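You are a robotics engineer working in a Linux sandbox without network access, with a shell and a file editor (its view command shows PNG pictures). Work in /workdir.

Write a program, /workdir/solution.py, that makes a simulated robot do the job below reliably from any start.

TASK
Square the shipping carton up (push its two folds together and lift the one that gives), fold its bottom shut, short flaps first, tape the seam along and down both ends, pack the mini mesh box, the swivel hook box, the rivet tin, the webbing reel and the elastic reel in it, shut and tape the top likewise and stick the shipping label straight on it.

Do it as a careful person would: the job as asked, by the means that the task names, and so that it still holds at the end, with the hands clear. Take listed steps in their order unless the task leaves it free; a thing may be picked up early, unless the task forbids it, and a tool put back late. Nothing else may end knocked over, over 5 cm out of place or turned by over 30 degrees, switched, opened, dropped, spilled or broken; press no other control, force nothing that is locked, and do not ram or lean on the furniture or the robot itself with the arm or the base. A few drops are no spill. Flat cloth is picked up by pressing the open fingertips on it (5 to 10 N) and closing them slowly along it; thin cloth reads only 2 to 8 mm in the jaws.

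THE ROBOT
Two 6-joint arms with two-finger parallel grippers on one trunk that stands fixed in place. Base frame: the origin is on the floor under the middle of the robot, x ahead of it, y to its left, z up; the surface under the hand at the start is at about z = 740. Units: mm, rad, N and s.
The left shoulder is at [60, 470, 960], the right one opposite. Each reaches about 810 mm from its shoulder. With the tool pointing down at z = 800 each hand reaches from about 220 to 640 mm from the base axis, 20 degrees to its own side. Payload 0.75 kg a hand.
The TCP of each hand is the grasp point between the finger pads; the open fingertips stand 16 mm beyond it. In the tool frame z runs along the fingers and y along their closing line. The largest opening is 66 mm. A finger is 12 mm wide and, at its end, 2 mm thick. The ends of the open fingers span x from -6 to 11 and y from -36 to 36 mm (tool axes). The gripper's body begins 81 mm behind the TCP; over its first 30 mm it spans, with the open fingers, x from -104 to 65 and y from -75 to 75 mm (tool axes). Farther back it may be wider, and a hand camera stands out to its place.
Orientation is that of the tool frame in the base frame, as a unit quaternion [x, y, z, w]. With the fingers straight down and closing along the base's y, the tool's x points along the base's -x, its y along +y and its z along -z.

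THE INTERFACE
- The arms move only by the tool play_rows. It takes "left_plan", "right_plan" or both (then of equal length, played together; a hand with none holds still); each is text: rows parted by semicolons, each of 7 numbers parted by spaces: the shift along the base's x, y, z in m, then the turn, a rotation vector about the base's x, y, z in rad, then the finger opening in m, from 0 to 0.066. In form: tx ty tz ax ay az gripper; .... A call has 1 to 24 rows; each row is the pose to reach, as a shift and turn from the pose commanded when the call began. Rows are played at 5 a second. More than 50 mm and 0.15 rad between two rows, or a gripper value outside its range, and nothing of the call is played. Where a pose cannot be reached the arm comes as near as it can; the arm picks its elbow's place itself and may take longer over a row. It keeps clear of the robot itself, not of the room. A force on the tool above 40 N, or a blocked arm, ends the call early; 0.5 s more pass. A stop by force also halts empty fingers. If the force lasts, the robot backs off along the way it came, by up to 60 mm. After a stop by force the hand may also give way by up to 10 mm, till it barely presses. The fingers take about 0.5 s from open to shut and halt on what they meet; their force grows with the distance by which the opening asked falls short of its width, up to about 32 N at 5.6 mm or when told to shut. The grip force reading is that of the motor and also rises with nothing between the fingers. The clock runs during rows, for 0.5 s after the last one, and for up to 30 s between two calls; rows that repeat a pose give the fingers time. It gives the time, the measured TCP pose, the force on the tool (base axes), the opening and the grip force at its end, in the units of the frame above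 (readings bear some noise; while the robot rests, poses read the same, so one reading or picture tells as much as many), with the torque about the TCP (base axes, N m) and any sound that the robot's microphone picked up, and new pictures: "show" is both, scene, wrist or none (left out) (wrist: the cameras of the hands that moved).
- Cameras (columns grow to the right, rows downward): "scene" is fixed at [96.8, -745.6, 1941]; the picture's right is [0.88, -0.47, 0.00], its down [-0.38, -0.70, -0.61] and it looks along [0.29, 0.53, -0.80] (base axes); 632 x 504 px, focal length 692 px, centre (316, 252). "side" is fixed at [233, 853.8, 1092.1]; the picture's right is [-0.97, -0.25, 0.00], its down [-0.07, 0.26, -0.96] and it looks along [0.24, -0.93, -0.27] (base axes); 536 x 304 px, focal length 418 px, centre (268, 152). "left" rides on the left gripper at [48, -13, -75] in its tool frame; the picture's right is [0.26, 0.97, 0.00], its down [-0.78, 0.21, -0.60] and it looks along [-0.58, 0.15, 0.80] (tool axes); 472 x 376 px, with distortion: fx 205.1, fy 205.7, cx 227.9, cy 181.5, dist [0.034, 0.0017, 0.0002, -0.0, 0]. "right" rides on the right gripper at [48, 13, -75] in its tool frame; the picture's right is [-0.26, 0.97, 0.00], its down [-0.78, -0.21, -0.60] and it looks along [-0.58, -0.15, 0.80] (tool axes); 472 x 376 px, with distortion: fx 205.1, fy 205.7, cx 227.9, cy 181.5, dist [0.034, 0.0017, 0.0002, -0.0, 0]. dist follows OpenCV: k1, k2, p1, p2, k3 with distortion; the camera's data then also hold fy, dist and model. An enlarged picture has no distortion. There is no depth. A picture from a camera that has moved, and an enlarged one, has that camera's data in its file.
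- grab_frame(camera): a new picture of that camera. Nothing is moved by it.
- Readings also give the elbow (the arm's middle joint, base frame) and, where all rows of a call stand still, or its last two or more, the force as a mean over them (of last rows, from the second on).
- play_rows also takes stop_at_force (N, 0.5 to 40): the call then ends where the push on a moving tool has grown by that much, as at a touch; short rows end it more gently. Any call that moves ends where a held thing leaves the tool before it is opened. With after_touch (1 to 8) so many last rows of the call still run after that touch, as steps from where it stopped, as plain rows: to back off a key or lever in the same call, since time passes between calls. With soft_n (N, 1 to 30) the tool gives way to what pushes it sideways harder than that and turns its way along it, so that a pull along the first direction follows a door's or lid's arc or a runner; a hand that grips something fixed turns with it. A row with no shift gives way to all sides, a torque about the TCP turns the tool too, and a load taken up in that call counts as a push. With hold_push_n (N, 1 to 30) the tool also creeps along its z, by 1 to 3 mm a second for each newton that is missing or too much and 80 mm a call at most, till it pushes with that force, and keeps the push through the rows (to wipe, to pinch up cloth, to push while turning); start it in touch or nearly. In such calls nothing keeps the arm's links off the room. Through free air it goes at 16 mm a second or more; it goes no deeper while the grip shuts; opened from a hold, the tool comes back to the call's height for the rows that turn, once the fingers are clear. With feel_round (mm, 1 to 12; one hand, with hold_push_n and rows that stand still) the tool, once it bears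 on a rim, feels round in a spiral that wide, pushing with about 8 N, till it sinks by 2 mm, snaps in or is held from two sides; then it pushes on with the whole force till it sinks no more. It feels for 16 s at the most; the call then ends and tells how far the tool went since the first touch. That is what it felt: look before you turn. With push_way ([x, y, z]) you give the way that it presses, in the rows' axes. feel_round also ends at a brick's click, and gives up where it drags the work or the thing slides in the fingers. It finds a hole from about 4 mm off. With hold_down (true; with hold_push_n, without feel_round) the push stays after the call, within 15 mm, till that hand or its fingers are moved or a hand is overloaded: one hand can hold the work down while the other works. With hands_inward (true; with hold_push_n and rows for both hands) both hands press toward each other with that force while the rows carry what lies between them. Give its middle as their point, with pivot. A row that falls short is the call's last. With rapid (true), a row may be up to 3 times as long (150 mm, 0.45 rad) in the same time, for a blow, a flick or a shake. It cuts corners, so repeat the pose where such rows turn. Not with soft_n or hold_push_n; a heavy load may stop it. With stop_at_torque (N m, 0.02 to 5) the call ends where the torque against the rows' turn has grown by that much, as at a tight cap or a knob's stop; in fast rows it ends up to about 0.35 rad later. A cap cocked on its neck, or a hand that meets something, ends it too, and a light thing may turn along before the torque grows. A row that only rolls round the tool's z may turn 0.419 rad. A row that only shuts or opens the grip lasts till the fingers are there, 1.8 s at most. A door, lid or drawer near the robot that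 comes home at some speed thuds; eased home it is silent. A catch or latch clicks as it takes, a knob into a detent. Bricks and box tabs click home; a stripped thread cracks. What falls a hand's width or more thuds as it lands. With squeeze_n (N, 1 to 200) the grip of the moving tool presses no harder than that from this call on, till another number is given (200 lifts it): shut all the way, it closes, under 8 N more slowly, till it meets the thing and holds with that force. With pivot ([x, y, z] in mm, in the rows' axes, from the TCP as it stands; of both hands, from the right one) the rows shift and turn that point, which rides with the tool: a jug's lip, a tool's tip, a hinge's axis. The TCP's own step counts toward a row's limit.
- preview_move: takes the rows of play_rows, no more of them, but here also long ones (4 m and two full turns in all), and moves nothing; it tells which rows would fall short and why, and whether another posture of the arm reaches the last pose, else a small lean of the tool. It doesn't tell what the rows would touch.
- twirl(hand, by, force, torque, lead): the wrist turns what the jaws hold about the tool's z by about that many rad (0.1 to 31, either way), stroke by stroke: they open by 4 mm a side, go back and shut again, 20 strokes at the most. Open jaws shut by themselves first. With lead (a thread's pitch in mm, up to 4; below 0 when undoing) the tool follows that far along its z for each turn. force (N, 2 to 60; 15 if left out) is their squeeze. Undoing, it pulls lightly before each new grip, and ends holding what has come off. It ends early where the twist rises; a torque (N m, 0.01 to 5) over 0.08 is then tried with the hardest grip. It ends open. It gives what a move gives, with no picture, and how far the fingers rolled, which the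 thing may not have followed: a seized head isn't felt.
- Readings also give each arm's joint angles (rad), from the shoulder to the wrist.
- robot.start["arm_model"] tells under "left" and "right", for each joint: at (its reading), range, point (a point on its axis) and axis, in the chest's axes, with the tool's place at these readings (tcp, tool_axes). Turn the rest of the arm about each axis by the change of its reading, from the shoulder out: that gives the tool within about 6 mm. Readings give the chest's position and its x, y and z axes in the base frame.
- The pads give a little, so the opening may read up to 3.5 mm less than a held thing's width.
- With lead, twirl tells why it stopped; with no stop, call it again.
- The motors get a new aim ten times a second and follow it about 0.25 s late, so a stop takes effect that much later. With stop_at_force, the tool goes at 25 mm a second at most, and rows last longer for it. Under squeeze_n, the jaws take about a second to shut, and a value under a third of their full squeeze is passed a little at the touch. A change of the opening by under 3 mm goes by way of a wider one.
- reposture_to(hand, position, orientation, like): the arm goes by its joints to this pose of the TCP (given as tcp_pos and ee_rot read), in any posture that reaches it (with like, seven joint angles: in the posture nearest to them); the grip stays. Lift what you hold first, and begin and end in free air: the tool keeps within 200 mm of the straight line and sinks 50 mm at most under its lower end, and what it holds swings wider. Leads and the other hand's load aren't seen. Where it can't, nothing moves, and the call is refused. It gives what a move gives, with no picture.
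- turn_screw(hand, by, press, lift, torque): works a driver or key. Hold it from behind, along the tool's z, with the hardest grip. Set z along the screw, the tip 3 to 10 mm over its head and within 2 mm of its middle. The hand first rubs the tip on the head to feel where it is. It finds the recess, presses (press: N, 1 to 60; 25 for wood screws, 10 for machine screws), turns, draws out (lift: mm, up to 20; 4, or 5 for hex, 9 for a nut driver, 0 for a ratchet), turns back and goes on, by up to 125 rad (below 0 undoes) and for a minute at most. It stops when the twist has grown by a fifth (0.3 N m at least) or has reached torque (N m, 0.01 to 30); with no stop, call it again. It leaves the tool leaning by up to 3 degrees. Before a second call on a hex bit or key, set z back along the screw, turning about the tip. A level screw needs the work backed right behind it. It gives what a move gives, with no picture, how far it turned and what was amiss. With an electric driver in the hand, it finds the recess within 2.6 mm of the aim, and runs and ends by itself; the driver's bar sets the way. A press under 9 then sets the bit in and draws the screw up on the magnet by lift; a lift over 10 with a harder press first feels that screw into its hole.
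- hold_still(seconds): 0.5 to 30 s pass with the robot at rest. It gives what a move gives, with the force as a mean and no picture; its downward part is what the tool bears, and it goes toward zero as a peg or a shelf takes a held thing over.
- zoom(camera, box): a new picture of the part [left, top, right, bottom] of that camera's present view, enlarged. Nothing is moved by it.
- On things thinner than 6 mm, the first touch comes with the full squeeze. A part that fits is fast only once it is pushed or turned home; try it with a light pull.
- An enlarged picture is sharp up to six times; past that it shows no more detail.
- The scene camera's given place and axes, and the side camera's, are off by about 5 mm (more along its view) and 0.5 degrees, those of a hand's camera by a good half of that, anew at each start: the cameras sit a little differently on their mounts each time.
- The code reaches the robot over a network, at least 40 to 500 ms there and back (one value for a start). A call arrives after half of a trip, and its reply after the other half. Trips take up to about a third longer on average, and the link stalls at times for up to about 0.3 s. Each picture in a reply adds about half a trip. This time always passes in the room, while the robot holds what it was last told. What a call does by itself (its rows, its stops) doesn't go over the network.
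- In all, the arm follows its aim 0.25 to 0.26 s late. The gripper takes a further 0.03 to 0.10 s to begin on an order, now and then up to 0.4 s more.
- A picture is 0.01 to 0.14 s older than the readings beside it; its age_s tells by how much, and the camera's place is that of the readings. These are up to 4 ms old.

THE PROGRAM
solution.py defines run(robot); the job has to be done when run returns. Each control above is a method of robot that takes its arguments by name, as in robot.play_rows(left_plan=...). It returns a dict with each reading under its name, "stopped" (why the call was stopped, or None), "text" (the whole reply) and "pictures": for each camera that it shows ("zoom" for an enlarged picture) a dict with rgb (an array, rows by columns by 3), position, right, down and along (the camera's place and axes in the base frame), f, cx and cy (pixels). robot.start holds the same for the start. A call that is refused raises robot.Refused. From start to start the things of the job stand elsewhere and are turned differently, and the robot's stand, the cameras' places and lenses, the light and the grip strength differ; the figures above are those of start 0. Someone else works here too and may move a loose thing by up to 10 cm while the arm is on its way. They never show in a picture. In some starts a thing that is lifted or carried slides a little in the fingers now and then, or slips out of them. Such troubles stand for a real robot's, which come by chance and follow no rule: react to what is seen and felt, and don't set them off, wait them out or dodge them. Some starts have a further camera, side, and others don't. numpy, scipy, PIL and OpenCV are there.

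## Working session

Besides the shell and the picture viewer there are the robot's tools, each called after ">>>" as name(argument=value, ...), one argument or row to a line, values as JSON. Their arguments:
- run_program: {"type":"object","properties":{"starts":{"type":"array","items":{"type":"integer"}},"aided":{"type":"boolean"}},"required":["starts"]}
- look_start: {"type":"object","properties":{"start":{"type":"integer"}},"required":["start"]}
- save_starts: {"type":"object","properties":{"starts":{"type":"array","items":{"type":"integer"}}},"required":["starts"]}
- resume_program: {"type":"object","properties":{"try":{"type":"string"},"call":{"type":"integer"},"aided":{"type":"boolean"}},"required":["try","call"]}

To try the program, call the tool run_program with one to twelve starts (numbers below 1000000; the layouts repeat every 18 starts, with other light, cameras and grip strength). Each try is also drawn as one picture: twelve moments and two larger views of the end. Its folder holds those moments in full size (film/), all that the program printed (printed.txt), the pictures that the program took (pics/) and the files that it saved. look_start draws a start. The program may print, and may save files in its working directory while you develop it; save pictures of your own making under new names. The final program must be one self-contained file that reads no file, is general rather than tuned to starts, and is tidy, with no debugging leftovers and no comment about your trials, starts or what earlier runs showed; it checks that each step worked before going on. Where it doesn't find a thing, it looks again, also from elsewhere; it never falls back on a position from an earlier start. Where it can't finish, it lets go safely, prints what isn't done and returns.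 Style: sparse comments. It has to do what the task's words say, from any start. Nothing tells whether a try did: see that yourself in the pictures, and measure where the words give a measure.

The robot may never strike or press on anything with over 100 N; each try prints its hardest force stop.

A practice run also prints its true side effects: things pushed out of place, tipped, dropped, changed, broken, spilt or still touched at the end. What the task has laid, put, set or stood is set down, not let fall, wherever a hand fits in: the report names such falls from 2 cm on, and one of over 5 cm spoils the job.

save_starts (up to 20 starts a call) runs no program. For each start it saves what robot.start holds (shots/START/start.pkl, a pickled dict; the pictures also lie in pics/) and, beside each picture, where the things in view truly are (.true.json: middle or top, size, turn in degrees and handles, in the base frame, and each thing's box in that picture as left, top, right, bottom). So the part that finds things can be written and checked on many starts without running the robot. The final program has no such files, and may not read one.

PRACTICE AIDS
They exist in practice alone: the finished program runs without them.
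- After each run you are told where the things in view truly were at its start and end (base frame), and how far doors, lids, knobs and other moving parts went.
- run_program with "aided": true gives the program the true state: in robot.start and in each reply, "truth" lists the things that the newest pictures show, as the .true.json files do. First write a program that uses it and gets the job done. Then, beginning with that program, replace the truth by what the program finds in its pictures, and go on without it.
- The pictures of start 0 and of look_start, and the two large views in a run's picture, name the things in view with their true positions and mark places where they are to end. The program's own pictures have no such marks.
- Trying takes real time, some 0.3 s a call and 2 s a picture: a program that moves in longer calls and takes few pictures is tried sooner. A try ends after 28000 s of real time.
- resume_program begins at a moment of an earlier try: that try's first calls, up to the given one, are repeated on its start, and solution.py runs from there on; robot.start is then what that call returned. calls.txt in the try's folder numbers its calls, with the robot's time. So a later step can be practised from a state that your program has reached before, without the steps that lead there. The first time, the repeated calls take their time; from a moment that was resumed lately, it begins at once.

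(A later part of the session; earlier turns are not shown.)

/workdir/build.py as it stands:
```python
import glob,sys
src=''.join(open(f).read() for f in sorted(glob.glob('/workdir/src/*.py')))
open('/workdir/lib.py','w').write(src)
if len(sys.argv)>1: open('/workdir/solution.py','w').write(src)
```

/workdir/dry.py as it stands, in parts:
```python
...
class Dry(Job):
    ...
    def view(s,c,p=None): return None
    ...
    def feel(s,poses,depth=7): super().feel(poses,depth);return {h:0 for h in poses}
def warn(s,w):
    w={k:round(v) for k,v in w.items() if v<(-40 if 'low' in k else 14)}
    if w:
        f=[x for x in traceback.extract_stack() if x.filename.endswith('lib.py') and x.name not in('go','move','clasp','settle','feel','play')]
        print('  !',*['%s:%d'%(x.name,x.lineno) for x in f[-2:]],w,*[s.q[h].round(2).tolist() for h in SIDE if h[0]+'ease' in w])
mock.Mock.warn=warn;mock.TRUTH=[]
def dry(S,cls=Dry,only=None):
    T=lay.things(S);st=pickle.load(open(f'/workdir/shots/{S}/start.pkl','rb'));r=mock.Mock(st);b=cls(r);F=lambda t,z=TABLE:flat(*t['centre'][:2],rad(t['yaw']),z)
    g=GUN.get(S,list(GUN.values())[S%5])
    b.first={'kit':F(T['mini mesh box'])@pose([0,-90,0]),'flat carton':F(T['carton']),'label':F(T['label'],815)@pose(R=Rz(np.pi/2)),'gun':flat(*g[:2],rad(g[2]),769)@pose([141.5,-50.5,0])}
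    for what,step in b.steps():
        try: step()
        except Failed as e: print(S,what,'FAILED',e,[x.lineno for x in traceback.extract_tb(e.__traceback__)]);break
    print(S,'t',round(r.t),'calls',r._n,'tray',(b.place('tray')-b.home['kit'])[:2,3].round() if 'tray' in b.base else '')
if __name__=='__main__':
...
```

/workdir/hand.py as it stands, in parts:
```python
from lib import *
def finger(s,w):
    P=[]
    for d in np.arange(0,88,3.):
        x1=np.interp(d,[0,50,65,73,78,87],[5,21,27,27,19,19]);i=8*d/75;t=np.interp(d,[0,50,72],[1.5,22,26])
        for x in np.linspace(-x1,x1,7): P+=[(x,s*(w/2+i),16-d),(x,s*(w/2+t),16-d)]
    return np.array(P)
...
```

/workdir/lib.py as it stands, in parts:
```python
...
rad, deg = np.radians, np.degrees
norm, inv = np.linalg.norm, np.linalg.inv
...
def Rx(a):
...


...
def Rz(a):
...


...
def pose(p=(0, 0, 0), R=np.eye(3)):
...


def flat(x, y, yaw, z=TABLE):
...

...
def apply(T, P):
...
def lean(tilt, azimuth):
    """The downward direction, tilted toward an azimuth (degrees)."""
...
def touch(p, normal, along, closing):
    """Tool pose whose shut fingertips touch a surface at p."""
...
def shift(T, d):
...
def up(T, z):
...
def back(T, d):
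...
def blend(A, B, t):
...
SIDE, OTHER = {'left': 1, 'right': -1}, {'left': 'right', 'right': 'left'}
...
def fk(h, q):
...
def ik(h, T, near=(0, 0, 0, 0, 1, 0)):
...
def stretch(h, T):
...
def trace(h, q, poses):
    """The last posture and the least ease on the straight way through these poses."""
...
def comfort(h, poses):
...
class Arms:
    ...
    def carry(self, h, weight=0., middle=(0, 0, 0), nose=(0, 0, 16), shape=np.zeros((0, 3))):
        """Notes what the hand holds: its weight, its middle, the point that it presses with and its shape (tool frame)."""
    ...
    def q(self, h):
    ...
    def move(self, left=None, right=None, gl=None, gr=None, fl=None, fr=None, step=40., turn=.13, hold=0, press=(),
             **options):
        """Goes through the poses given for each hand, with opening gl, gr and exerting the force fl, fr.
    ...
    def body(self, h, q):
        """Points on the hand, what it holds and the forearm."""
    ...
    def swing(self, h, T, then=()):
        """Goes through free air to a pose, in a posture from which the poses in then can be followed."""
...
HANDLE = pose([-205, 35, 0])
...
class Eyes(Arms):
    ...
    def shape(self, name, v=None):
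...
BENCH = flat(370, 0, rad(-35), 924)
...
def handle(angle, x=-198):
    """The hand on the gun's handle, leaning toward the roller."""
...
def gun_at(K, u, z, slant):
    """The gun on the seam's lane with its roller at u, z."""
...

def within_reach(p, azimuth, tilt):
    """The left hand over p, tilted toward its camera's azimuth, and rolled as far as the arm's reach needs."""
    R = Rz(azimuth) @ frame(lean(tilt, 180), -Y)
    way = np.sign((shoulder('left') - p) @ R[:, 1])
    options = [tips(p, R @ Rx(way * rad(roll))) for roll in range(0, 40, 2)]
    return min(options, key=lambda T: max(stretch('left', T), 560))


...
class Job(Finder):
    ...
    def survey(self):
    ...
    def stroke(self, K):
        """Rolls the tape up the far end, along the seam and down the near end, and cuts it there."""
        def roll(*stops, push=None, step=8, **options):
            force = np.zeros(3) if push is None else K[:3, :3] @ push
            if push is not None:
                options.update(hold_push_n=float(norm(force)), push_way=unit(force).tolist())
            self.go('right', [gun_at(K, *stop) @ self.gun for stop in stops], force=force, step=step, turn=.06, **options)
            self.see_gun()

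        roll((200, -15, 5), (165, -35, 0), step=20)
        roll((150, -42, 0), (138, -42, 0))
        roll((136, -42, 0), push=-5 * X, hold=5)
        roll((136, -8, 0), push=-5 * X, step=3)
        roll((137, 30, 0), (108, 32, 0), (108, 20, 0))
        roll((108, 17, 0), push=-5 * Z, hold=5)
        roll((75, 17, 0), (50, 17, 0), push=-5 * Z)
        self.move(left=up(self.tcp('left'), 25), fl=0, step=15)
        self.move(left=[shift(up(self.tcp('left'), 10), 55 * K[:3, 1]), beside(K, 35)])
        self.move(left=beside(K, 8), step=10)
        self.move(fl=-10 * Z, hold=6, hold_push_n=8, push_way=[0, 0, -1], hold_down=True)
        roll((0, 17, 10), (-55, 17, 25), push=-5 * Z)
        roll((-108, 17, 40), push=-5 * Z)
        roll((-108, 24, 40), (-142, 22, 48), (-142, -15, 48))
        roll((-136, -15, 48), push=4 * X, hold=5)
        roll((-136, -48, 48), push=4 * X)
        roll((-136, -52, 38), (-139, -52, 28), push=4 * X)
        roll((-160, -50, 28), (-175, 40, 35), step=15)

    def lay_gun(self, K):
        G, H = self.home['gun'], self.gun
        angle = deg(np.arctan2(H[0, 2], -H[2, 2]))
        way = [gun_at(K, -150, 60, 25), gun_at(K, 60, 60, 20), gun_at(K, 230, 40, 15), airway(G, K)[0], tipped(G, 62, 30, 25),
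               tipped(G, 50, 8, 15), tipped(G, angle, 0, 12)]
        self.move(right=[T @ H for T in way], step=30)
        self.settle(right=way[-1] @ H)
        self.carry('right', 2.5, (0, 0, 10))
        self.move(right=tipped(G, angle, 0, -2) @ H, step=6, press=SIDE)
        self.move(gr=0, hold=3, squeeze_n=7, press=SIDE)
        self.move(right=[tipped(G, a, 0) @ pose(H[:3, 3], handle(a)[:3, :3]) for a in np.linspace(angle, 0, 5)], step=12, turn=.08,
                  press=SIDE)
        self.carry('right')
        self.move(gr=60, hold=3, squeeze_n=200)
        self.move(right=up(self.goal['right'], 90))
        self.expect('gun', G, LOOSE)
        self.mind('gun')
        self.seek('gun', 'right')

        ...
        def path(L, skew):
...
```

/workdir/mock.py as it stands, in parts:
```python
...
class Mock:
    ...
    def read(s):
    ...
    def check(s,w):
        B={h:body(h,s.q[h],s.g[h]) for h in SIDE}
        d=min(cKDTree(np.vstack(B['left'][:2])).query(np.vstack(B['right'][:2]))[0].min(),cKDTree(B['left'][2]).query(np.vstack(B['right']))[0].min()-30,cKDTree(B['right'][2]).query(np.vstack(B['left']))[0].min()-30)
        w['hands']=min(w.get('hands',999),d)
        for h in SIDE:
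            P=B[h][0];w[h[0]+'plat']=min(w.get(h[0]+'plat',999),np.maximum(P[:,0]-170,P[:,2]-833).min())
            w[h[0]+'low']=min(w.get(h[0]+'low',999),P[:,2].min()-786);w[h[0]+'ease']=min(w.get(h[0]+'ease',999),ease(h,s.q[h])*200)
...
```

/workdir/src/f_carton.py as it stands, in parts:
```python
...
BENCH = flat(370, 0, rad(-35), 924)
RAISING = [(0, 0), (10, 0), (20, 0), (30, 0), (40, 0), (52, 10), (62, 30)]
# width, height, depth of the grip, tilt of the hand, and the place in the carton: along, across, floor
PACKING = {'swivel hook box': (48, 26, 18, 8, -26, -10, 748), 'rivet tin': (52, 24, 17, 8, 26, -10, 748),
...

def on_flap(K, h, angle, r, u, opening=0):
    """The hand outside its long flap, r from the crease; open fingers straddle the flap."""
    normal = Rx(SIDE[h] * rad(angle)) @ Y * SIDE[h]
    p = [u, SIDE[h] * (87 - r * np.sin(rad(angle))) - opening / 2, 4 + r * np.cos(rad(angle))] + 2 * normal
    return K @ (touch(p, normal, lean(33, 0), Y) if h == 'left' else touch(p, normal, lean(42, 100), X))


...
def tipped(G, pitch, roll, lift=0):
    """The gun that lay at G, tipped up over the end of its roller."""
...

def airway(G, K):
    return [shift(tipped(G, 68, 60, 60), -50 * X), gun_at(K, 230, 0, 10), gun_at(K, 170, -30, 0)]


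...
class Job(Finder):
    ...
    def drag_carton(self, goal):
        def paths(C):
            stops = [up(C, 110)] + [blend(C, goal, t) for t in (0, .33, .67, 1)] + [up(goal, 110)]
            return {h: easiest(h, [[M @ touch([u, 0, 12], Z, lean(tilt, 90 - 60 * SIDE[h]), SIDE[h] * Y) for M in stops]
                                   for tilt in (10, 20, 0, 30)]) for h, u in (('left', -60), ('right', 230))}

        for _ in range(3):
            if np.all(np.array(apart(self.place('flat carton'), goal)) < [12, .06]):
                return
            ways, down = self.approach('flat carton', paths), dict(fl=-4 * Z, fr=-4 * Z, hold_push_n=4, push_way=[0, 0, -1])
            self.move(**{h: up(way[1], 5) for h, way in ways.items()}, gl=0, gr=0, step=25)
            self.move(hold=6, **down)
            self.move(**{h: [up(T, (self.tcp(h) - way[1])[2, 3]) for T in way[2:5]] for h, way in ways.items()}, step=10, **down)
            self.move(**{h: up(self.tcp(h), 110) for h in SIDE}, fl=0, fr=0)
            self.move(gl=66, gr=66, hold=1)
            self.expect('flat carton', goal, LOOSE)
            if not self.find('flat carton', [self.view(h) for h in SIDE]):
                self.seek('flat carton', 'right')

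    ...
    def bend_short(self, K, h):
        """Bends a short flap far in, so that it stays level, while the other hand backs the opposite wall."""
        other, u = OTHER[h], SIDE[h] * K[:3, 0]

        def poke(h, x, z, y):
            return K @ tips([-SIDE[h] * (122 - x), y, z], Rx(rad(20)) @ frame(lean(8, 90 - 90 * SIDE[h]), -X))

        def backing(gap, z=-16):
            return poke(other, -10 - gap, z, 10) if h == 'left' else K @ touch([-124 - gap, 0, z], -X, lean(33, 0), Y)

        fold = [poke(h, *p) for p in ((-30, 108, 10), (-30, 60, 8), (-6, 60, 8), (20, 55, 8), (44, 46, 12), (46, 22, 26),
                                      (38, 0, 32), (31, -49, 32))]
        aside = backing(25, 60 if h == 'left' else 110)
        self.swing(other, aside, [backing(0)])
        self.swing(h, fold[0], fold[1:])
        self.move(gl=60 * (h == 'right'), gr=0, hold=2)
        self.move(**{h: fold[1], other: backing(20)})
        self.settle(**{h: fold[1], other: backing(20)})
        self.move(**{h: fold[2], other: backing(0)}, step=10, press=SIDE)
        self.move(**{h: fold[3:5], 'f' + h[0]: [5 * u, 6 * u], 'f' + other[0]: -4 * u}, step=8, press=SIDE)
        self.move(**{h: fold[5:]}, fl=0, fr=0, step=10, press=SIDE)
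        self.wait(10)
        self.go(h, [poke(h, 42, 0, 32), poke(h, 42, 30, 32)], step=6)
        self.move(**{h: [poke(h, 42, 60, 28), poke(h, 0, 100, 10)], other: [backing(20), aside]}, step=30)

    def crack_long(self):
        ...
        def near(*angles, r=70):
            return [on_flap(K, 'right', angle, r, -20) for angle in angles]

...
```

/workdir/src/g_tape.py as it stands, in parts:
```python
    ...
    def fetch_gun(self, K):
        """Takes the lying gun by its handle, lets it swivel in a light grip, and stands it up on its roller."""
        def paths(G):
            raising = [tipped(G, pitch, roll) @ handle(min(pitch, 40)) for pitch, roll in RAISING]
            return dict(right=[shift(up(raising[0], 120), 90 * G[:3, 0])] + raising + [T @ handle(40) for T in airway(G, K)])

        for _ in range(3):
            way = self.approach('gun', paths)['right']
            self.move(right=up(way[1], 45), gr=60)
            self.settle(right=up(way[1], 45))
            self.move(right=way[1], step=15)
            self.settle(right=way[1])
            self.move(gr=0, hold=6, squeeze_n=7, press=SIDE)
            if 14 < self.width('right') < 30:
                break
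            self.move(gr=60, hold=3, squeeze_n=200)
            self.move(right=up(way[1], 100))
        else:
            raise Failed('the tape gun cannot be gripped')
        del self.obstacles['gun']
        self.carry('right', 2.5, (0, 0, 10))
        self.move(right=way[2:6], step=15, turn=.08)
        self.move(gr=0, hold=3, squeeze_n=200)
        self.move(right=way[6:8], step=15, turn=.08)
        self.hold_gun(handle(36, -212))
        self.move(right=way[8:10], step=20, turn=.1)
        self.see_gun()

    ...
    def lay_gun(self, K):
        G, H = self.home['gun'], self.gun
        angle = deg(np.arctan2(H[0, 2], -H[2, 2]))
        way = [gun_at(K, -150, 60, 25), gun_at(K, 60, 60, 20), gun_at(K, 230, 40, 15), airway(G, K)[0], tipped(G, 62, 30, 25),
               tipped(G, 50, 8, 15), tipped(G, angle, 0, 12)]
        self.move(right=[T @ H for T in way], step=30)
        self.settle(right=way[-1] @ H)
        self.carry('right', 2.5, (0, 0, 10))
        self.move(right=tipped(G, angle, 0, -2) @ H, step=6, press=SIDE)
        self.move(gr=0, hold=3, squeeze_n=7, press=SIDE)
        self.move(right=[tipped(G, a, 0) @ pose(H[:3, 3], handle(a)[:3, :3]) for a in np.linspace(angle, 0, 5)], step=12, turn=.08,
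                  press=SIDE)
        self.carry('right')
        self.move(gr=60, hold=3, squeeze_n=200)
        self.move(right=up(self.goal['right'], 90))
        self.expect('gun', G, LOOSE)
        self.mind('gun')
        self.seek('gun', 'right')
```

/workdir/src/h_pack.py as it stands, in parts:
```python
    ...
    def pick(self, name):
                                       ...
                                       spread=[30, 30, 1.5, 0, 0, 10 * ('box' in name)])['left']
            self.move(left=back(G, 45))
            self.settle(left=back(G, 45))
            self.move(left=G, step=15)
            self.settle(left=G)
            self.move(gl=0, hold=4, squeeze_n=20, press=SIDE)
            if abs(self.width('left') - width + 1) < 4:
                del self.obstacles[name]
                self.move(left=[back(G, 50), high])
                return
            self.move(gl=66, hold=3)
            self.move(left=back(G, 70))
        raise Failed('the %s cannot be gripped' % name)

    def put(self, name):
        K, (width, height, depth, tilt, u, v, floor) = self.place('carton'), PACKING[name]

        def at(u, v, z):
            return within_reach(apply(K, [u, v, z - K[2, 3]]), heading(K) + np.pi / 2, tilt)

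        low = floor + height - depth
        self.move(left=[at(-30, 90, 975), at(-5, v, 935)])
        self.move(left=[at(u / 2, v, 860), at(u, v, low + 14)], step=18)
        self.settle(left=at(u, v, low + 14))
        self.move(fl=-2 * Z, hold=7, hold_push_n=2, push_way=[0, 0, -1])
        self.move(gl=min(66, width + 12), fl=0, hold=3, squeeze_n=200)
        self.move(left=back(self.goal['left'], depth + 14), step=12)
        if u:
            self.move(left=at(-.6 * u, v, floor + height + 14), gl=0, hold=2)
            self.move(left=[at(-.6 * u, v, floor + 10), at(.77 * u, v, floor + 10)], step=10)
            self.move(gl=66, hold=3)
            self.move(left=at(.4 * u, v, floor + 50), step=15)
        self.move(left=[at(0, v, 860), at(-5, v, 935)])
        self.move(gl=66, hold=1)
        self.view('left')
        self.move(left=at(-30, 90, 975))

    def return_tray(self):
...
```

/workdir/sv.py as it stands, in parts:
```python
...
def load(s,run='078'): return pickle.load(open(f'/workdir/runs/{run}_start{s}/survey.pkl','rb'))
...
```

```bash
cd /workdir && python3 - <<'E'
s=open('src/g_tape.py').read()
s=s.replace("roll((-108, 24, 40), (-142, 22, 48), (-142, -15, 48))","roll((-108, 24, 38), (-140, 19, 40), (-142, -15, 48))")
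s=s.replace("roll((-160, -50, 28), (-175, 40, 35), step=15)","roll((-160, -50, 28), (-175, -10, 22), (-165, 45, 15), step=15)")
s=s.replace("gun_at(K, -150, 60, 25), gun_at(K, 60, 60, 20)","gun_at(K, -140, 55, 15), gun_at(K, 60, 55, 15)")
open('src/g_tape.py','w').write(s)
s=open('dry.py').read()
s=s.replace("def warn(s,w):\n","""ST={}
def warn(s,w):
    f=[x for x in traceback.extract_stack() if x.filename.endswith('lib.py') and x.name not in('go','move','clasp','settle','feel','play','roll')][-1]
    for h in SIDE:
        if w.get(h[0]+'st',0)>572 and f.name!='follow': ST[h[0],f.name,f.lineno]=max(ST.get((h[0],f.name,f.lineno),0),round(w[h[0]+'st']))
    w={k:v for k,v in w.items() if k[1:]!='st'}
""")
s=s.replace("    print(S,'t',","    print('  stretch',ST);ST.clear()\n    print(S,'t',")
open('dry.py','w').write(s)
s=open('mock.py').read()
s=s.replace("            P=B[h][0];","            w[h[0]+'st']=max(w.get(h[0]+'st',0),stretch(h,fk(h,s.q[h])));P=B[h][0];")
open('mock.py','w').write(s)
E
python3 dry.py 0
```

```text
  ! swing:444 follow:453 {'rease': 8} [0.99, -0.15, 1.95, -2.98, -0.62, -0.11]
  ! crack_long:1305 {'rease': 12} [0.99, 0.08, 2.13, -2.7, -0.22, -0.41]
  ! crack_long:1311 {'rease': 12} [1.0, -0.15, 2.09, -2.94, -0.48, -0.15]
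  ! swing:444 follow:453 {'rease': 12} [0.98, -0.14, 1.82, -1.69, -0.52, -0.87]
  ! seal:1420 shut_long:1346 {'hands': 14}
  ! swing:444 follow:453 {'rease': 2} [0.02, 0.24, 1.83, -0.0, 1.06, -3.04]
  ! fetch_gun:1436 approach:957 {'rease': 2} [0.02, 0.24, 1.83, -0.0, 1.06, -3.04]
  ! seal:1421 fetch_gun:1437 {'rease': 4} [0.05, 0.17, 2.27, -0.0, 0.7, -3.01]
  ! seal:1421 fetch_gun:1439 {'rease': 8} [0.05, 0.31, 2.29, -0.0, 0.54, -3.01]
  ! seal:1421 fetch_gun:1441 {'rease': 8} [0.05, 0.31, 2.29, -0.0, 0.54, -3.01]
  ! seal:1421 fetch_gun:1450 {'rease': 4} [0.02, 0.16, 1.92, -0.0, 1.06, -3.03]
  ! seal:1421 fetch_gun:1451 {'rease': 4} [0.02, 0.16, 1.92, -0.0, 1.06, -3.03]
  ! seal:1421 fetch_gun:1452 {'rease': 1} [-0.2, 0.56, 1.21, 0.36, 1.72, -2.85]
  ! seal:1424 lay_gun:1500 {'rease': 2} [0.03, 0.08, 2.02, -0.0, 1.0, -3.01]
  ! seal:1424 lay_gun:1501 {'rease': 5} [0.03, 0.09, 1.99, -0.0, 1.07, -3.03]
  ! seal:1424 lay_gun:1503 {'rease': 5} [0.03, 0.11, 2.01, -0.0, 1.03, -3.03]
  ! seal:1424 lay_gun:1504 {'rease': 5} [0.03, 0.11, 2.01, -0.0, 1.03, -3.03]
  ! seal:1424 lay_gun:1505 {'rease': 5} [0.05, 0.29, 2.34, 0.0, 0.52, -3.0]
  ! seal:1424 lay_gun:1508 {'rease': 10} [0.05, 0.29, 2.34, 0.0, 0.52, -3.0]
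  ! seal:1424 lay_gun:1509 {'rease': 10} [0.05, 0.03, 2.29, 0.0, 0.85, -3.0]
0 packing FAILED the left hand cannot reach [397.  90. 991.] [38, 1526, 1569, 366]
  stretch {('r', 'bend_short', 1273): 596, ('r', 'bend_short', 1274): 590, ('r', 'bend_short', 1281): 585, ('r', 'look', 906): 585, ('r', 'stroke', 1489): 585, ('r', 'stroke', 1490): 582, ('r', 'stroke', 1491): 579, ('l', 'turn_over', 1371): 575}
0 t 627 calls 259 tray [-19. 125.]
```

```bash
cd /workdir && ls runs | tail -40 | tr '\n' ' '; cat > /tmp/t1.py <<'E'
import sys,pickle,glob;sys.path.insert(0,'/workdir')
from lib import *
np.set_printoptions(precision=2,suppress=True,linewidth=200)
st=pickle.load(open('/workdir/shots/0/start.pkl','rb'))
print([ (j['range']) for j in st['arm_model']['right']['joints']] if 'joints' in st['arm_model']['right'] else st['arm_model']['right'])
for g in [(455,-468,28),(421,-444,10),(380,-440,28)]:
  G=flat(*g[:2],rad(g[2]),769)@pose([141.5,-50.5,0])
  for al in (-20,-10,0,10,20,30,40):
    print(g,al,ik('right',G@handle(al)))
E
python3 /tmp/t1.py; grep -h "gun" runs/079*/log.txt | head -3; python3 - <<'E'
import pickle,glob
for f in sorted(glob.glob('/workdir/runs/078_*/survey.pkl')):
    d=pickle.load(open(f,'rb'))
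    print(f,type(d),list(d)[:3] if isinstance(d,dict) else len(d)); break
E
```

```text
056_start13 057_start13 058_start13 059_start13 060_start13 061_start13 062_start13 064_start13 065_start13 066_start13 067_start13 068_start13 069_start13 070_start13 071_start13 072_start13 073_start13 074_start13 075_start13 076_start13 077_start13 077_start4 077_start8 078_start0 078_start10 078_start12 078_start16 078_start17 078_start3 078_start5 078_start9 079_start0 079_start12 079_start16 079_start3 079_start9 080_start16 081_start16 082_start16 082_start3 {'at': [0.94126, 0.45029, 0.0, 1.10828, 0.00454, 1.59855, 0.93427], 'range': [[-3.05433, 3.05433], [-1.81514, 1.22173], [0.0, 0.0], [0.03491, 3.10669], [-3.05433, 3.05433], [-1.8326, 2.19911], [-3.05433, 3.05433]], 'point': [[60.0, -470.0, -48.0], [60.0, -470.0, 0.0], [60.0, -470.0, 0.0], [168.4, -321.1, 244.2], [286.2, -159.5, 246.6], [345.0, -78.7, 247.9], [343.7, -79.7, 143.1]], 'axis': [[0.0, 0.0, 1.0], [-0.8083, 0.5888, 0.0], [0.0, 0.0, 0.0], [-0.8083, 0.5888, 0.0], [0.5887, 0.8083, 0.0123], [-0.8083, 0.5887, 0.0045], [-0.0127, -0.0098, -0.9999]], 'slides': [False, False, False, False, False, False, False], 'tcp': [342.6, -80.6, 48.1], 'tool_axes': [[-0.9999, -0.0063, 0.012], [-0.0064, 0.9999, -0.0098], [-0.0119, -0.0098, -0.9999]]}
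(455, -468, 28) -20 [-0.02  0.57  1.84 -0.19  1.05  2.76]
(455, -468, 28) -10 [-0.06  0.48  1.96 -0.12  0.85  2.68]
(455, -468, 28) 0 [-0.11  0.41  2.09  0.    0.64  2.54]
(455, -468, 28) 10 [-0.17  0.36  2.2   0.25  0.45  2.27]
(455, -468, 28) 20 [-0.24  0.34  2.3   0.79  0.33  1.68]
(455, -468, 28) 30 [-0.32  0.36  2.38  1.51  0.37  0.9 ]
(455, -468, 28) 40 [-0.4   0.41  2.44  1.9   0.55  0.43]
(421, -444, 10) -20 [ 0.03  0.49  2.   -0.06  1.    3.04]
(421, -444, 10) -10 [ 0.02  0.39  2.14 -0.04  0.78  3.01]
(421, -444, 10) 0 [-0.    0.32  2.27  0.    0.55  2.97]
(421, -444, 10) 10 [-0.02  0.26  2.4   0.11  0.31  2.84]
(421, -444, 10) 20 [-0.05  0.24  2.52  1.07  0.09  1.86]
(421, -444, 10) 30 [-0.09  0.26  2.63 -0.48 -0.28 -2.91]
(421, -444, 10) 40 [-0.13  0.34  2.71 -0.34 -0.61 -3.1 ]
(380, -440, 28) -20 [ 0.06  0.41  2.15 -0.18  0.9   2.85]
(380, -440, 28) -10 [ 0.02  0.33  2.27 -0.12  0.7   2.77]
(380, -440, 28) 0 [-0.04  0.26  2.38  0.    0.5   2.61]
(380, -440, 28) 10 [-0.11  0.22  2.49  0.33  0.31  2.23]
(380, -440, 28) 20 [-0.2   0.21  2.59  1.26  0.23  1.23]
(380, -440, 28) 30 [-0.3   0.24  2.67 -1.17 -0.39 -2.71]
(380, -440, 28) 40 [-0.41  0.34  2.73  2.16  0.65  0.1 ]
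   discover:924 find gun right 0.96 at[ 558. -507.] err[2.1 0.3 0. ] -1.7
   discover:925 locate gun right 0.96 at[ 558. -507.] err[ 1.2 -3.9  0. ] -1.3
   discover:925 locate gun right 0.95 at[ 558. -507.] err[ 0.3 -2.6  0. ] -1.1
/workdir/runs/078_start0/survey.pkl <class 'list'> 11
```

```bash
cd /workdir && python3 - <<'E'
s=open('src/f_carton.py').read()
s=s.replace('''def on_flap(K, h, angle, r, u, opening=0):''','''def on_flap(K, h, angle, r, u, opening=0, tilt=42):''')
s=s.replace("touch(p, normal, lean(42, 100), X))","touch(p, normal, lean(tilt, 100), X))")
s=s.replace("on_flap(K, 'right', angle, r, -20) for","on_flap(K, 'right', angle, r, -20, tilt=30) for")
s=s.replace("((-30, 108, 10), (-30, 60, 8),","((-45, 70, 8), (-30, 60, 8),")
s=s.replace("[poke(h, 42, 60, 28), poke(h, 0, 100, 10)]","[poke(h, 30, 55, 24), fold[0]]")
s=s.replace('''def airway(G, K):
    return [shift(tipped(G, 68, 60, 60), -50 * X), gun_at(K, 230, 0, 10), gun_at(K, 170, -30, 0)]
''','''def airway(G, K, side):
    """The gun's way from its roller's end to the far end of the carton, turning one way round or the other."""
    turns = [60] if side > 0 else [-60, -110, -160]
    return [tipped(G, 52, 10 * side), tipped(G, 62, 30 * side, 5)] + [
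        shift(tipped(G, 70, turn, 70), -50 * X) for turn in turns] + [gun_at(K, 230, 0, 10)]
''')
s=s.replace("RAISING = [(0, 0), (10, 0), (20, 0), (30, 0), (40, 0), (52, 10), (62, 30)]\n","")
open('src/f_carton.py','w').write(s)
s=open('src/g_tape.py').read()
a=s.index("        def paths(G):");b=s.index("        for _ in range(3):")
s=s[:a]+'''        def path(G, side):
            return ([shift(up(G @ handle(0), 120), 90 * G[:3, 0])] + [tipped(G, a, 0) @ handle(a) for a in range(0, 41, 10)]
                    + [T @ handle(40) for T in airway(G, K, side)])

        def paths(G):
            options = [(G @ HANDLE @ pose(R=Rz(rad(a))) @ inv(HANDLE), side) for a in (0, -3, 3, -6, 6, -9, 9) for side in (1, -1)]
            self.gun_rest = max(options, key=lambda option: min(comfort('right', path(*option)), .04))
            return dict(right=path(*self.gun_rest))

'''+s[b:]
s=s.replace('''        self.move(right=way[8:10], step=20, turn=.1)
''','''        self.move(right=way[8:], step=20, turn=.1)
''')
a=s.index("        G, H = self.home['gun']");b=s.index("        self.move(right=[T @ H for T in way], step=30)")
s=s[:a]+'''        (G, side), H = self.gun_rest, self.gun
        angle = deg(np.arctan2(H[0, 2], -H[2, 2]))
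        way = [gun_at(K, u, z, 15) for u, z in ((-140, 55), (60, 55), (230, 40))]
        way += [up(T, 15) for T in airway(G, K, side)[-2::-1]] + [tipped(G, angle, 0, 12)]
'''+s[b:]
open('src/g_tape.py','w').write(s)
s=open('src/h_pack.py').read()
s=s.replace('''                self.move(left=[back(G, 50), high])
''','''                self.carry('left', shape=apply(inv(G), self.shape(name).edges[:, 0] - height * Z))
                self.move(left=[back(G, 50), high])
''')
s=s.replace('''        self.move(left=[at(-30, 90, 975), at(-5, v, 935)])
        self.move(left=[at(u / 2, v, 860), at(u, v, low + 14)], step=18)
''','''        self.swing('left', at(-5, v, 970), [at(u, v, low)])
        self.move(left=[at(-5, v, 935), at(u / 2, v, 860), at(u, v, low + 14)], step=18)
''')
s=s.replace('''        self.move(gl=min(66, width + 12), fl=0, hold=3, squeeze_n=200)
''','''        self.move(gl=min(66, width + 12), fl=0, hold=3, squeeze_n=200)
        self.carry('left')
''')
s=s.replace('''        self.move(left=[at(0, v, 860), at(-5, v, 935)])
        self.move(gl=66, hold=1)
        self.view('left')
        self.move(left=at(-30, 90, 975))
''','''        self.move(left=[at(0, v, 860), at(-5, v, 960)])
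        self.move(gl=66, hold=1)
        self.view('left')
''')
open('src/h_pack.py','w').write(s)
s=open('dry.py').read()
s=s.replace("v<(-40 if 'low' in k else 14)","v<(-40 if 'low' in k else 14 if 'ease' not in k else 6)")
open('dry.py','w').write(s)
E
python3 dry.py 0 3
```

```text
0 folding the long bottom flaps FAILED the right hand cannot reach [ 285.  -89. 1050.] [38, 1299, 441]
  stretch {('r', 'bend_short', 1275): 582, ('r', 'bend_short', 1276): 580, ('r', 'bend_short', 1283): 582, ('r', 'look', 906): 582}
0 t 301 calls 121 tray 
  ! make_room:1082 drag_carton:1130 {'lease': 5} [0.74, 0.51, 2.05, 1.05, 0.17, -1.78]
3 folding the long bottom flaps FAILED the right hand cannot reach [ 285.  -89. 1050.] [38, 1299, 441]
  stretch {('r', 'bend_short', 1275): 582, ('r', 'bend_short', 1276): 580, ('r', 'bend_short', 1283): 582, ('r', 'look', 906): 582}
3 t 300 calls 121 tray 
```

```bash
cd /workdir && cat > /tmp/t1.py <<'E'
import sys,pickle,glob;sys.path.insert(0,'/workdir')
from lib import *
import mock
np.set_printoptions(precision=2,suppress=True,linewidth=200)
def onf(K,angle,r,u,tilt,az,c):
    normal = Rx(-rad(angle)) @ Y * -1
    p = [u, -(87 - r * np.sin(rad(angle))), 4 + r * np.cos(rad(angle))] + 2 * normal
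    return K@touch(p,normal,lean(tilt,az),c*X)
def gap(L,R,gl=54):
    a=mock.body('left',ik('left',L),gl);b=mock.body('right',ik('right',R),0)
    return cKDTree(np.vstack(a[:2])).query(np.vstack(b[:2]))[0].min()
for c in (1,-1):
 for tilt in (25,30,36,42):
  for az in (70,80,90,100,115,130):
    o=[]
    for d in ((0,0,0),(15,15,6),(-15,15,-6),(15,-15,-6),(-15,-15,6)):
        K=flat(370+d[0],d[1],rad(-35+d[2]),924)
        P=[shift(onf(K,0,110,-20,tilt,az,c),-18*K[:3,1])]+[onf(K,a,r,-20,tilt,az,c) for a,r in((0,70),(55,70),(0,60),(0,-12))]
        o.append(comfort('right',P))
    g=min(gap(on_flap(K,'left',0,36,-20,54),onf(K,55,70,-20,tilt,az,c)),gap(on_flap(K,'left',50,64,-20,54),onf(K,0,-12,-20,tilt,az,c)))
    o2=[]
    for z in (924,841):
      for d in ((0,0,0),(15,15,6),(-15,15,-6),(15,-15,-6),(-15,-15,6)):
        K=flat(370+d[0],d[1],rad(-35+d[2]),z)
        P=[onf(K,a,62,30,tilt,az,c) for a in (0,45,90)];o2.append(comfort('right',[back(P[0],60)]+P))
    g2=min(gap(on_flap(K,'left',a,63,-20,54),onf(K,90,62,30,tilt,az,c)) for a in (10,50,90))
    print(c,tilt,az,'crack %.2f gap %.0f | shut %.2f %.2f gap %.0f'%(min(o),g,min(o2[:5]),min(o2[5:]),g2))
E
python3 /tmp/t1.py
```

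```text
1 25 70 crack 0.07 gap 24 | shut 0.02 0.05 gap 3
1 25 80 crack -0.02 gap 27 | shut -0.00 -0.02 gap 3
1 25 90 crack -0.04 gap 28 | shut -0.05 -0.04 gap 4
1 25 100 crack -0.03 gap 29 | shut -0.01 -0.03 gap 10
1 25 115 crack 0.02 gap 30 | shut 0.09 0.13 gap 15
1 25 130 crack 0.15 gap 31 | shut 0.21 0.26 gap 14
1 30 70 crack 0.13 gap 27 | shut 0.07 0.11 gap 1
1 30 80 crack -0.00 gap 32 | shut -0.02 -0.05 gap 5
1 30 90 crack -0.03 gap 34 | shut -0.04 -0.03 gap 4
1 30 100 crack -0.01 gap 35 | shut -0.04 -0.05 gap 11
1 30 115 crack 0.05 gap 37 | shut 0.15 0.22 gap 22
1 30 130 crack 0.23 gap 38 | shut 0.31 0.38 gap 23
1 36 70 crack 0.21 gap 28 | shut 0.14 0.16 gap 1
1 36 80 crack 0.04 gap 36 | shut -0.06 -0.06 gap 4
1 36 90 crack -0.01 gap 41 | shut -0.03 -0.00 gap 4
1 36 100 crack -0.03 gap 43 | shut -0.05 -0.02 gap 11
1 36 115 crack 0.11 gap 45 | shut 0.26 0.25 gap 26
1 36 130 crack 0.34 gap 45 | shut 0.44 0.45 gap 35
1 42 70 crack 0.23 gap 33 | shut 0.24 0.07 gap 4
1 42 80 crack 0.08 gap 42 | shut -0.07 -0.08 gap 7
1 42 90 crack 0.01 gap 48 | shut -0.01 -0.06 gap 2
1 42 100 crack -0.07 gap 50 | shut -0.02 -0.05 gap 13
1 42 115 crack 0.14 gap 51 | shut 0.33 0.17 gap 31
1 42 130 crack 0.37 gap 52 | shut 0.55 0.41 gap 42
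-1 25 70 crack 0.55 gap 2 | shut 0.67 0.44 gap 2
-1 25 80 crack 0.51 gap 5 | shut 0.65 0.42 gap 1
-1 25 90 crack 0.51 gap 3 | shut 0.66 0.42 gap 4
-1 25 100 crack 0.53 gap 11 | shut 0.68 0.45 gap 3
-1 25 115 crack 0.56 gap 10 | shut 0.71 0.51 gap 11
-1 25 130 crack 0.64 gap 4 | shut 0.65 0.56 gap 11
-1 30 70 crack 0.45 gap 3 | shut 0.55 0.32 gap 1
-1 30 80 crack 0.39 gap 3 | shut 0.51 0.28 gap 3
-1 30 90 crack 0.38 gap 8 | shut 0.52 0.29 gap 2
-1 30 100 crack 0.40 gap 15 | shut 0.54 0.31 gap 5
-1 30 115 crack 0.44 gap 21 | shut 0.61 0.39 gap 17
-1 30 130 crack 0.55 gap 13 | shut 0.68 0.54 gap 19
-1 36 70 crack 0.33 gap 1 | shut 0.40 0.17 gap 1
-1 36 80 crack 0.24 gap 6 | shut 0.35 0.10 gap 3
-1 36 90 crack 0.21 gap 13 | shut 0.36 0.13 gap 4
-1 36 100 crack 0.23 gap 24 | shut 0.38 0.14 gap 5
-1 36 115 crack 0.29 gap 35 | shut 0.47 0.26 gap 22
-1 36 130 crack 0.45 gap 25 | shut 0.64 0.46 gap 31
-1 42 70 crack 0.24 gap 14 | shut 0.26 0.08 gap 2
-1 42 80 crack 0.09 gap 21 | shut 0.18 -0.06 gap 4
-1 42 90 crack 0.05 gap 27 | shut 0.19 -0.04 gap 3
-1 42 100 crack 0.06 gap 35 | shut 0.21 -0.03 gap 6
-1 42 115 crack 0.16 gap 45 | shut 0.34 0.18 gap 26
-1 42 130 crack 0.38 gap 39 | shut 0.57 0.42 gap 42
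```

```bash
cd /workdir && python3 - <<'E'
s=open('src/f_carton.py').read()
s=s.replace('''def on_flap(K, h, angle, r, u, opening=0, tilt=42):''','''def on_flap(K, h, angle, r, u, opening=0):''')
s=s.replace("touch(p, normal, lean(tilt, 100), X))","touch(p, normal, lean(42, 127), X))")
s=s.replace(", -20, tilt=30) for",", -20) for")
open('src/f_carton.py','w').write(s)
E
python3 dry.py 0 3
```

```text
  ! swing:444 follow:453 {'hands': 1}
  ! pack:1533 put:1578 {'hands': 2}
  ! pack:1533 put:1589 {'hands': 3}
  ! pack:1533 put:1590 {'hands': 3}
  ! swing:444 follow:453 {'hands': 11}
  skew 10
  stretch {('r', 'bend_short', 1275): 582, ('r', 'bend_short', 1276): 580, ('r', 'bend_short', 1283): 582, ('r', 'look', 906): 582, ('r', 'stroke', 1496): 585, ('r', 'stroke', 1497): 582, ('r', 'stroke', 1498): 579, ('l', 'turn_over', 1373): 575}
0 t 1184 calls 484 tray [0. 0.]
  ! make_room:1082 drag_carton:1130 {'lease': 5} [0.74, 0.51, 2.05, 1.05, 0.17, -1.78]
3 taping the bottom FAILED the right hand cannot reach [ 493. -467.  891.] [38, 1423, 17, 1443, 956, 441]
  stretch {('r', 'bend_short', 1275): 582, ('r', 'bend_short', 1276): 580, ('r', 'bend_short', 1283): 582, ('r', 'look', 906): 582}
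3 t 385 calls 157 tray 
```

```bash
cd /workdir && cat > /tmp/t1.py <<'E'
import sys,pickle,glob;sys.path.insert(0,'/workdir')
from lib import *
np.set_printoptions(precision=2,suppress=True,linewidth=200)
K=BENCH
for g in [(455,-468,28)]:
  G=flat(*g[:2],rad(g[2]),769)@pose([141.5,-50.5,0])
  side=-1
  P=[shift(up(G @ handle(0), 120), 90 * G[:3, 0])] + [tipped(G, a, 0) @ handle(a) for a in range(0, 41, 10)]+ [T @ handle(40) for T in airway(G, K, side)]
  q=ik('right',P[0])
  for T in P:
    q1,e=trace('right',q,[T]);q=ik('right',T,q);print(T[:3,3].round(),T[:3,2],q,round(e,2),round(stretch('right',T)))
E
python3 /tmp/t1.py
```

```text
[ 493. -467.  891.] [ 0.  0. -1.] [0.01 0.36 1.66 0.   1.13 2.66] 0.39 452
[ 413. -510.  771.] [ 0.  0. -1.] [-0.11  0.41  2.09  0.    0.64  2.54] 0.41 355
[ 421. -506.  807.] [ 0.  0. -1.] [-0.1   0.33  2.04  0.    0.76  2.55] 0.5 365
[ 433. -499.  841.] [-0. -0. -1.] [-0.08  0.29  1.97 -0.    0.88  2.58] 0.47 383
[ 450. -490.  872.] [-0.  0. -1.] [-0.05  0.27  1.87  0.    1.    2.6 ] 0.45 406
[ 472. -478.  899.] [ 0.  0. -1.] [-0.02  0.29  1.74  0.    1.12  2.63] 0.42 434
[ 495. -460.  921.] [-0.11 -0.21 -0.97] [ 0.11  0.42  1.48 -0.2   1.39  2.69] 0.36 486
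[ 509. -446.  936.] [-0.07 -0.47 -0.88] [ 0.25  0.48  1.39 -0.46  1.49  2.57] 0.39 501
[ 462. -445. 1003.] [ 0.19 -0.65 -0.74] [ 0.4   0.18  1.72 -0.75  1.42  2.33] 0.53 439
[ 451. -481.  994.] [ 0.75 -0.42 -0.51] [ 0.29 -0.18  2.36 -1.43  0.67  2.26] 0.52 286
[ 470. -514.  994.] [ 0.91  0.19 -0.36] [-0.35 -0.14  2.44 -1.08 -0.59  0.9 ] -1.0 263
[ 556. -133. 1125.] [ 0.53  0.56 -0.63] [ 0.52  0.32  1.17 -2.83 -0.82  2.51] 0.16 536
```

```bash
cd /workdir && python3 - <<'E'
s=open('src/f_carton.py').read()
a=s.index("    turns = [60] if side");b=s.index("def within_reach")
s=s[:a]+'''    end = gun_at(K, 230, BENCH[2, 3] - K[2, 3], 10)
    way = [tipped(G, 52, 10 * side), tipped(G, 62, 30 * side, 5), shift(tipped(G, 68, 60 * side, 70), -50 * X)]
    way += [pose(blend(up(way[2], 130), end, t)[:3, 3], tipped(G, 68, turn)[:3, :3]) for t, turn in ((.3, -100), (.6, -150))
            if side < 0]
    return way + [end]


'''+s[b:]
open('src/f_carton.py','w').write(s)
E
python3 build.py; cat > /tmp/t1.py <<'E'
import sys,pickle,glob;sys.path.insert(0,'/workdir')
from lib import *
np.set_printoptions(precision=2,suppress=True,linewidth=200)
def path(G, side,K):
    return ([shift(up(G @ handle(0), 120), 90 * G[:3, 0])] + [tipped(G, a, 0) @ handle(a) for a in range(0, 41, 10)] + [T @ handle(40) for T in airway(G, K, side)]+[gun_at(K,165,-35,0)@handle(36,-212)])
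for x,y in ((350,-290),(350,-470),(460,-290),(460,-470),(400,-380)):
  o=''
  for yaw in range(-30,35,4):
    G=flat(x,y,rad(yaw),769)@pose([141.5,-50.5,0])
    opts=[(a,side) for a in (0, -3, 3, -6, 6, -9, 9) for side in (1, -1)]
    f=lambda o:comfort('right',path(G @ HANDLE @ pose(R=Rz(rad(o[0]))) @ inv(HANDLE),o[1],up(BENCH,-83)))
    b=max(opts,key=lambda o:min(f(o),.04));o+='%d:%d%s%.2f '%(yaw,b[0],'+-'[b[1]<0],f(b))
  print(x,y,o)
E
python3 /tmp/t1.py
```

```text
350 -290 -30:0+0.35 -26:0+0.35 -22:0+0.35 -18:0+0.35 -14:0+0.35 -10:0+0.35 -6:0+0.35 -2:0+0.33 2:0+0.28 6:0+0.22 10:0+0.17 14:0+0.12 18:0+0.06 22:-3+0.04 26:-9+0.05 30:9-0.03 34:6-0.05 
350 -470 -30:0+0.24 -26:0+0.19 -22:0+0.14 -18:0+0.09 -14:0+0.04 -10:-6+0.05 -6:-9+0.03 -2:9-0.01 2:9-0.06 6:3-0.05 10:0-0.08 14:0-0.13 18:0-0.18 22:0-0.20 26:0-0.17 30:0-0.14 34:0-0.10 
460 -290 -30:0+0.35 -26:0+0.35 -22:0+0.35 -18:0+0.35 -14:0+0.35 -10:0+0.35 -6:0+0.35 -2:0+0.29 2:0+0.23 6:0+0.17 10:0+0.10 14:-3+0.08 18:-6+0.06 22:9-0.03 26:6-0.06 30:3-0.08 34:0-0.10 
460 -470 -30:0+0.32 -26:0+0.27 -22:0+0.21 -18:0+0.15 -14:0+0.09 -10:-3+0.07 -6:-6+0.05 -2:9-0.04 2:6-0.06 6:0-0.04 10:0-0.11 14:0-0.17 18:0-0.22 22:0-0.19 26:0-0.16 30:0-0.12 34:0-0.07 
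400 -380 -30:0+0.35 -26:0+0.35 -22:0+0.35 -18:0+0.32 -14:0+0.27 -10:0+0.22 -6:0+0.17 -2:0+0.11 2:0+0.06 6:-6+0.07 10:-9+0.05 14:9-0.05 18:6-0.07 22:0-0.05 26:0-0.11 30:0-0.17 34:0-0.13 
```

```bash
cd /workdir && cat > /tmp/t2.py <<'E'
import sys,pickle,glob;sys.path.insert(0,'/workdir')
from lib import *
np.set_printoptions(precision=2,suppress=True,linewidth=200)
K=BENCH
for g in [(460,-470,18)]:
  G=flat(*g[:2],rad(g[2]),769)@pose([141.5,-50.5,0])
  side=-1
  P=[shift(up(G @ handle(0), 120), 90 * G[:3, 0])] + [tipped(G, a, 0) @ handle(a) for a in range(0, 41, 10)]+ [T @ handle(40) for T in airway(G, K, side)]
  q=ik('right',P[0])
  for T in P:
    q1,e=trace('right',q,[T]);q=ik('right',T,q);print(T[:3,3].round(),T[:3,2],q,round(e,2),round(stretch('right',T)))
E
python3 /tmp/t2.py; python3 - <<'E'
import pickle,glob,sys
sys.path.insert(0,'/workdir')
import numpy as np
for f in sorted(glob.glob('/workdir/runs/078_*/survey.pkl')):
    d=pickle.load(open(f,'rb'))
    for v in d:
        r=[x for x in (v if isinstance(v,(tuple,list)) else v.values()) if isinstance(x,dict) and 'truth' in x] if not (isinstance(v,dict) and 'truth' in v) else [v]
        g=[t for x in r for t in x['truth'] if 'gun' in t['name']]
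        if g: print(f[14:26],g[0]['centre'],g[0]['yaw']);break
E
```

```text
[ 497. -476.  891.] [ 0.  0. -1.] [-0.01  0.37  1.63  0.    1.14  2.81] 0.24 456
[ 412. -504.  771.] [ 0.  0. -1.] [-0.1   0.41  2.09  0.    0.64  2.73] 0.25 353
[ 419. -501.  807.] [ 0.  0. -1.] [-0.09  0.33  2.05  0.    0.76  2.74] 0.31 364
[ 433. -497.  841.] [ 0. -0. -1.] [-0.07  0.28  1.97 -0.    0.88  2.76] 0.29 383
[ 451. -491.  872.] [ 0. -0. -1.] [-0.05  0.27  1.86 -0.    1.01  2.77] 0.28 408
[ 475. -483.  899.] [ 0.  0. -1.] [-0.03  0.3   1.73  0.    1.12  2.8 ] 0.25 437
[ 501. -469.  921.] [-0.15 -0.19 -0.97] [ 0.08  0.45  1.42 -0.18  1.44  2.82] 0.23 497
[ 516. -458.  936.] [-0.15 -0.45 -0.88] [ 0.21  0.54  1.28 -0.42  1.59  2.67] 0.26 520
[ 464. -460. 1000.] [ 0.1  -0.67 -0.74] [ 0.36  0.22  1.66 -0.72  1.48  2.44] 0.43 452
[ 464. -388. 1118.] [ 0.58 -0.6  -0.55] [ 0.61 -0.02  1.7  -1.    1.38  2.04] 0.67 443
[ 483. -313. 1114.] [ 0.93 -0.1  -0.35] [ 0.64 -0.17  2.02 -1.35  0.72  1.79] 0.57 371
[ 556. -133. 1125.] [ 0.53  0.56 -0.63] [ 0.52  0.32  1.17  0.31  0.82 -0.63] 0.22 536Traceback (most recent call last):
  File "<stdin>", line 8, in <module>
TypeError: string indices must be integers, not 'str'
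```

```bash
cd /workdir && python3 - <<'E'
s=open('src/f_carton.py').read()
s=s.replace('''    way += [pose(blend(up(way[2], 130), end, t)[:3, 3], tipped(G, 68, turn)[:3, :3]) for t, turn in ((.3, -100), (.6, -150))
            if side < 0]
''','''    if side < 0:
        way += [pose(blend(up(way[2], 110), end, t)[:3, 3], Rz(turn) @ end[:3, :3]) for t, turn in ((.3, -1.8), (.7, -.9))]
''')
open('src/f_carton.py','w').write(s)
E
python3 build.py; python3 /tmp/t1.py;  python3 - <<'E'
import pickle,glob,sys
for f in sorted(glob.glob('/workdir/runs/078_*/survey.pkl')):
    d=pickle.load(open(f,'rb'))
    for v in d:
        ts=[x for x in v if isinstance(x,list) and x and isinstance(x[0],dict)] if isinstance(v,(tuple,list)) else [v.get('truth') or []]
        ts+= [x['truth'] for x in v if isinstance(x,dict) and 'truth' in x]
        g=[t for x in ts for t in x if 'gun' in t['name']]
        if g: print(f[14:26],g[0]['centre'],g[0]['yaw']);break
E
```

```text
350 -290 -30:0+0.35 -26:0+0.35 -22:0+0.35 -18:0+0.35 -14:0+0.35 -10:0+0.35 -6:0+0.35 -2:0+0.33 2:0+0.28 6:0+0.22 10:0+0.17 14:0+0.12 18:0+0.06 22:-3+0.04 26:-9+0.05 30:-9+-0.00 34:0--0.02 
350 -470 -30:0+0.24 -26:0+0.19 -22:0+0.14 -18:0+0.09 -14:0+0.04 -10:-6+0.05 -6:-9+0.03 -2:9-0.01 2:9-0.06 6:3-0.05 10:0-0.08 14:0-0.13 18:0-0.18 22:0-0.23 26:0-0.28 30:0-0.30 34:0-0.31 
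460 -290 -30:0+0.35 -26:0+0.35 -22:0+0.35 -18:0+0.35 -14:0+0.35 -10:0+0.35 -6:0+0.35 -2:0+0.29 2:0+0.23 6:0+0.17 10:0+0.10 14:-3+0.08 18:-6+0.06 22:-9+0.02 26:0+-1.00 30:0+-1.00 34:0+-1.00 
460 -470 -30:0+0.32 -26:0+0.27 -22:0+0.21 -18:0+0.15 -14:0+0.09 -10:-3+0.07 -6:-6+0.05 -2:9-0.04 2:6-0.06 6:0-0.04 10:0-0.11 14:0-0.17 18:0-0.23 22:0-0.28 26:0-0.34 30:0-0.35 34:0-0.35 
400 -380 -30:0+0.35 -26:0+0.35 -22:0+0.35 -18:0+0.32 -14:0+0.27 -10:0+0.22 -6:0+0.17 -2:0+0.11 2:0+0.06 6:-6+0.07 10:-9+0.05 14:9-0.05 18:6-0.07 22:0-0.05 26:0-0.11 30:0-0.17 34:0-0.22 Traceback (most recent call last):
  File "<stdin>", line 7, in <module>
TypeError: string indices must be integers, not 'str'
```

```bash
cd /workdir && sed -i 's/blend(up(way\[2\], 110), end, t)/blend(shift(way[2], [-40, 0, 40]), end, t)/' src/f_carton.py && python3 build.py && sed -i "s/+\[gun_at(K,165,-35,0)@handle(36,-212)\]/+[gun_at(K,*p)@handle(36,-212) for p in ((165,-35,0),(0,17,10),(-108,17,40))]/; s/'+-'\[b/'PM'[b/" /tmp/t1.py && python3 /tmp/t1.py; python3 - <<'E'
import pickle,glob,sys
d=pickle.load(open('/workdir/runs/078_start0/survey.pkl','rb'))
print([type(x) for x in d[4]], [x if isinstance(x,str) else list(x)[:8] for x in d[4]])
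E
```

```text
350 -290 -30:0P0.22 -26:0P0.22 -22:0P0.22 -18:0P0.22 -14:0P0.22 -10:0P0.22 -6:0P0.22 -2:0P0.22 2:0P0.22 6:0P0.22 10:0P0.17 14:0P0.12 18:0P0.06 22:-3P0.04 26:-9P0.05 30:9M0.03 34:6M0.05 
350 -470 -30:0P0.22 -26:0P0.19 -22:0P0.14 -18:0P0.09 -14:0P0.04 -10:-6P0.05 -6:-9P0.03 -2:9M0.01 2:9M0.06 6:3M0.05 10:0M0.08 14:0M0.13 18:0M0.18 22:0M0.22 26:0M0.22 30:0M0.22 34:0M0.22 
460 -290 -30:0P0.22 -26:0P0.22 -22:0P0.22 -18:0P0.22 -14:0P0.22 -10:0P0.22 -6:0P0.22 -2:0P0.22 2:0P0.22 6:0P0.17 10:0P0.10 14:-3P0.08 18:-6P0.06 22:-9P0.02 26:0M-0.04 30:-6M-0.05 34:-9M-0.02 
460 -470 -30:0P0.22 -26:0P0.22 -22:0P0.21 -18:0P0.15 -14:0P0.09 -10:-3P0.07 -6:-6P0.05 -2:9M0.04 2:6M0.06 6:0M0.04 10:0M0.11 14:0M0.17 18:0M0.22 22:0M0.22 26:0M0.22 30:0M0.22 34:0M0.22 
400 -380 -30:0P0.22 -26:0P0.22 -22:0P0.22 -18:0P0.22 -14:0P0.22 -10:0P0.22 -6:0P0.17 -2:0P0.11 2:0P0.06 6:-6P0.07 10:-9P0.05 14:9M0.05 18:6M0.07 22:0M0.05 26:0M0.11 30:0M0.17 34:0M0.22 
[<class 'str'>, <class 'str'>, <class 'str'>, <class 'str'>] ['tag', 'pics', 'last', 'truth']
```

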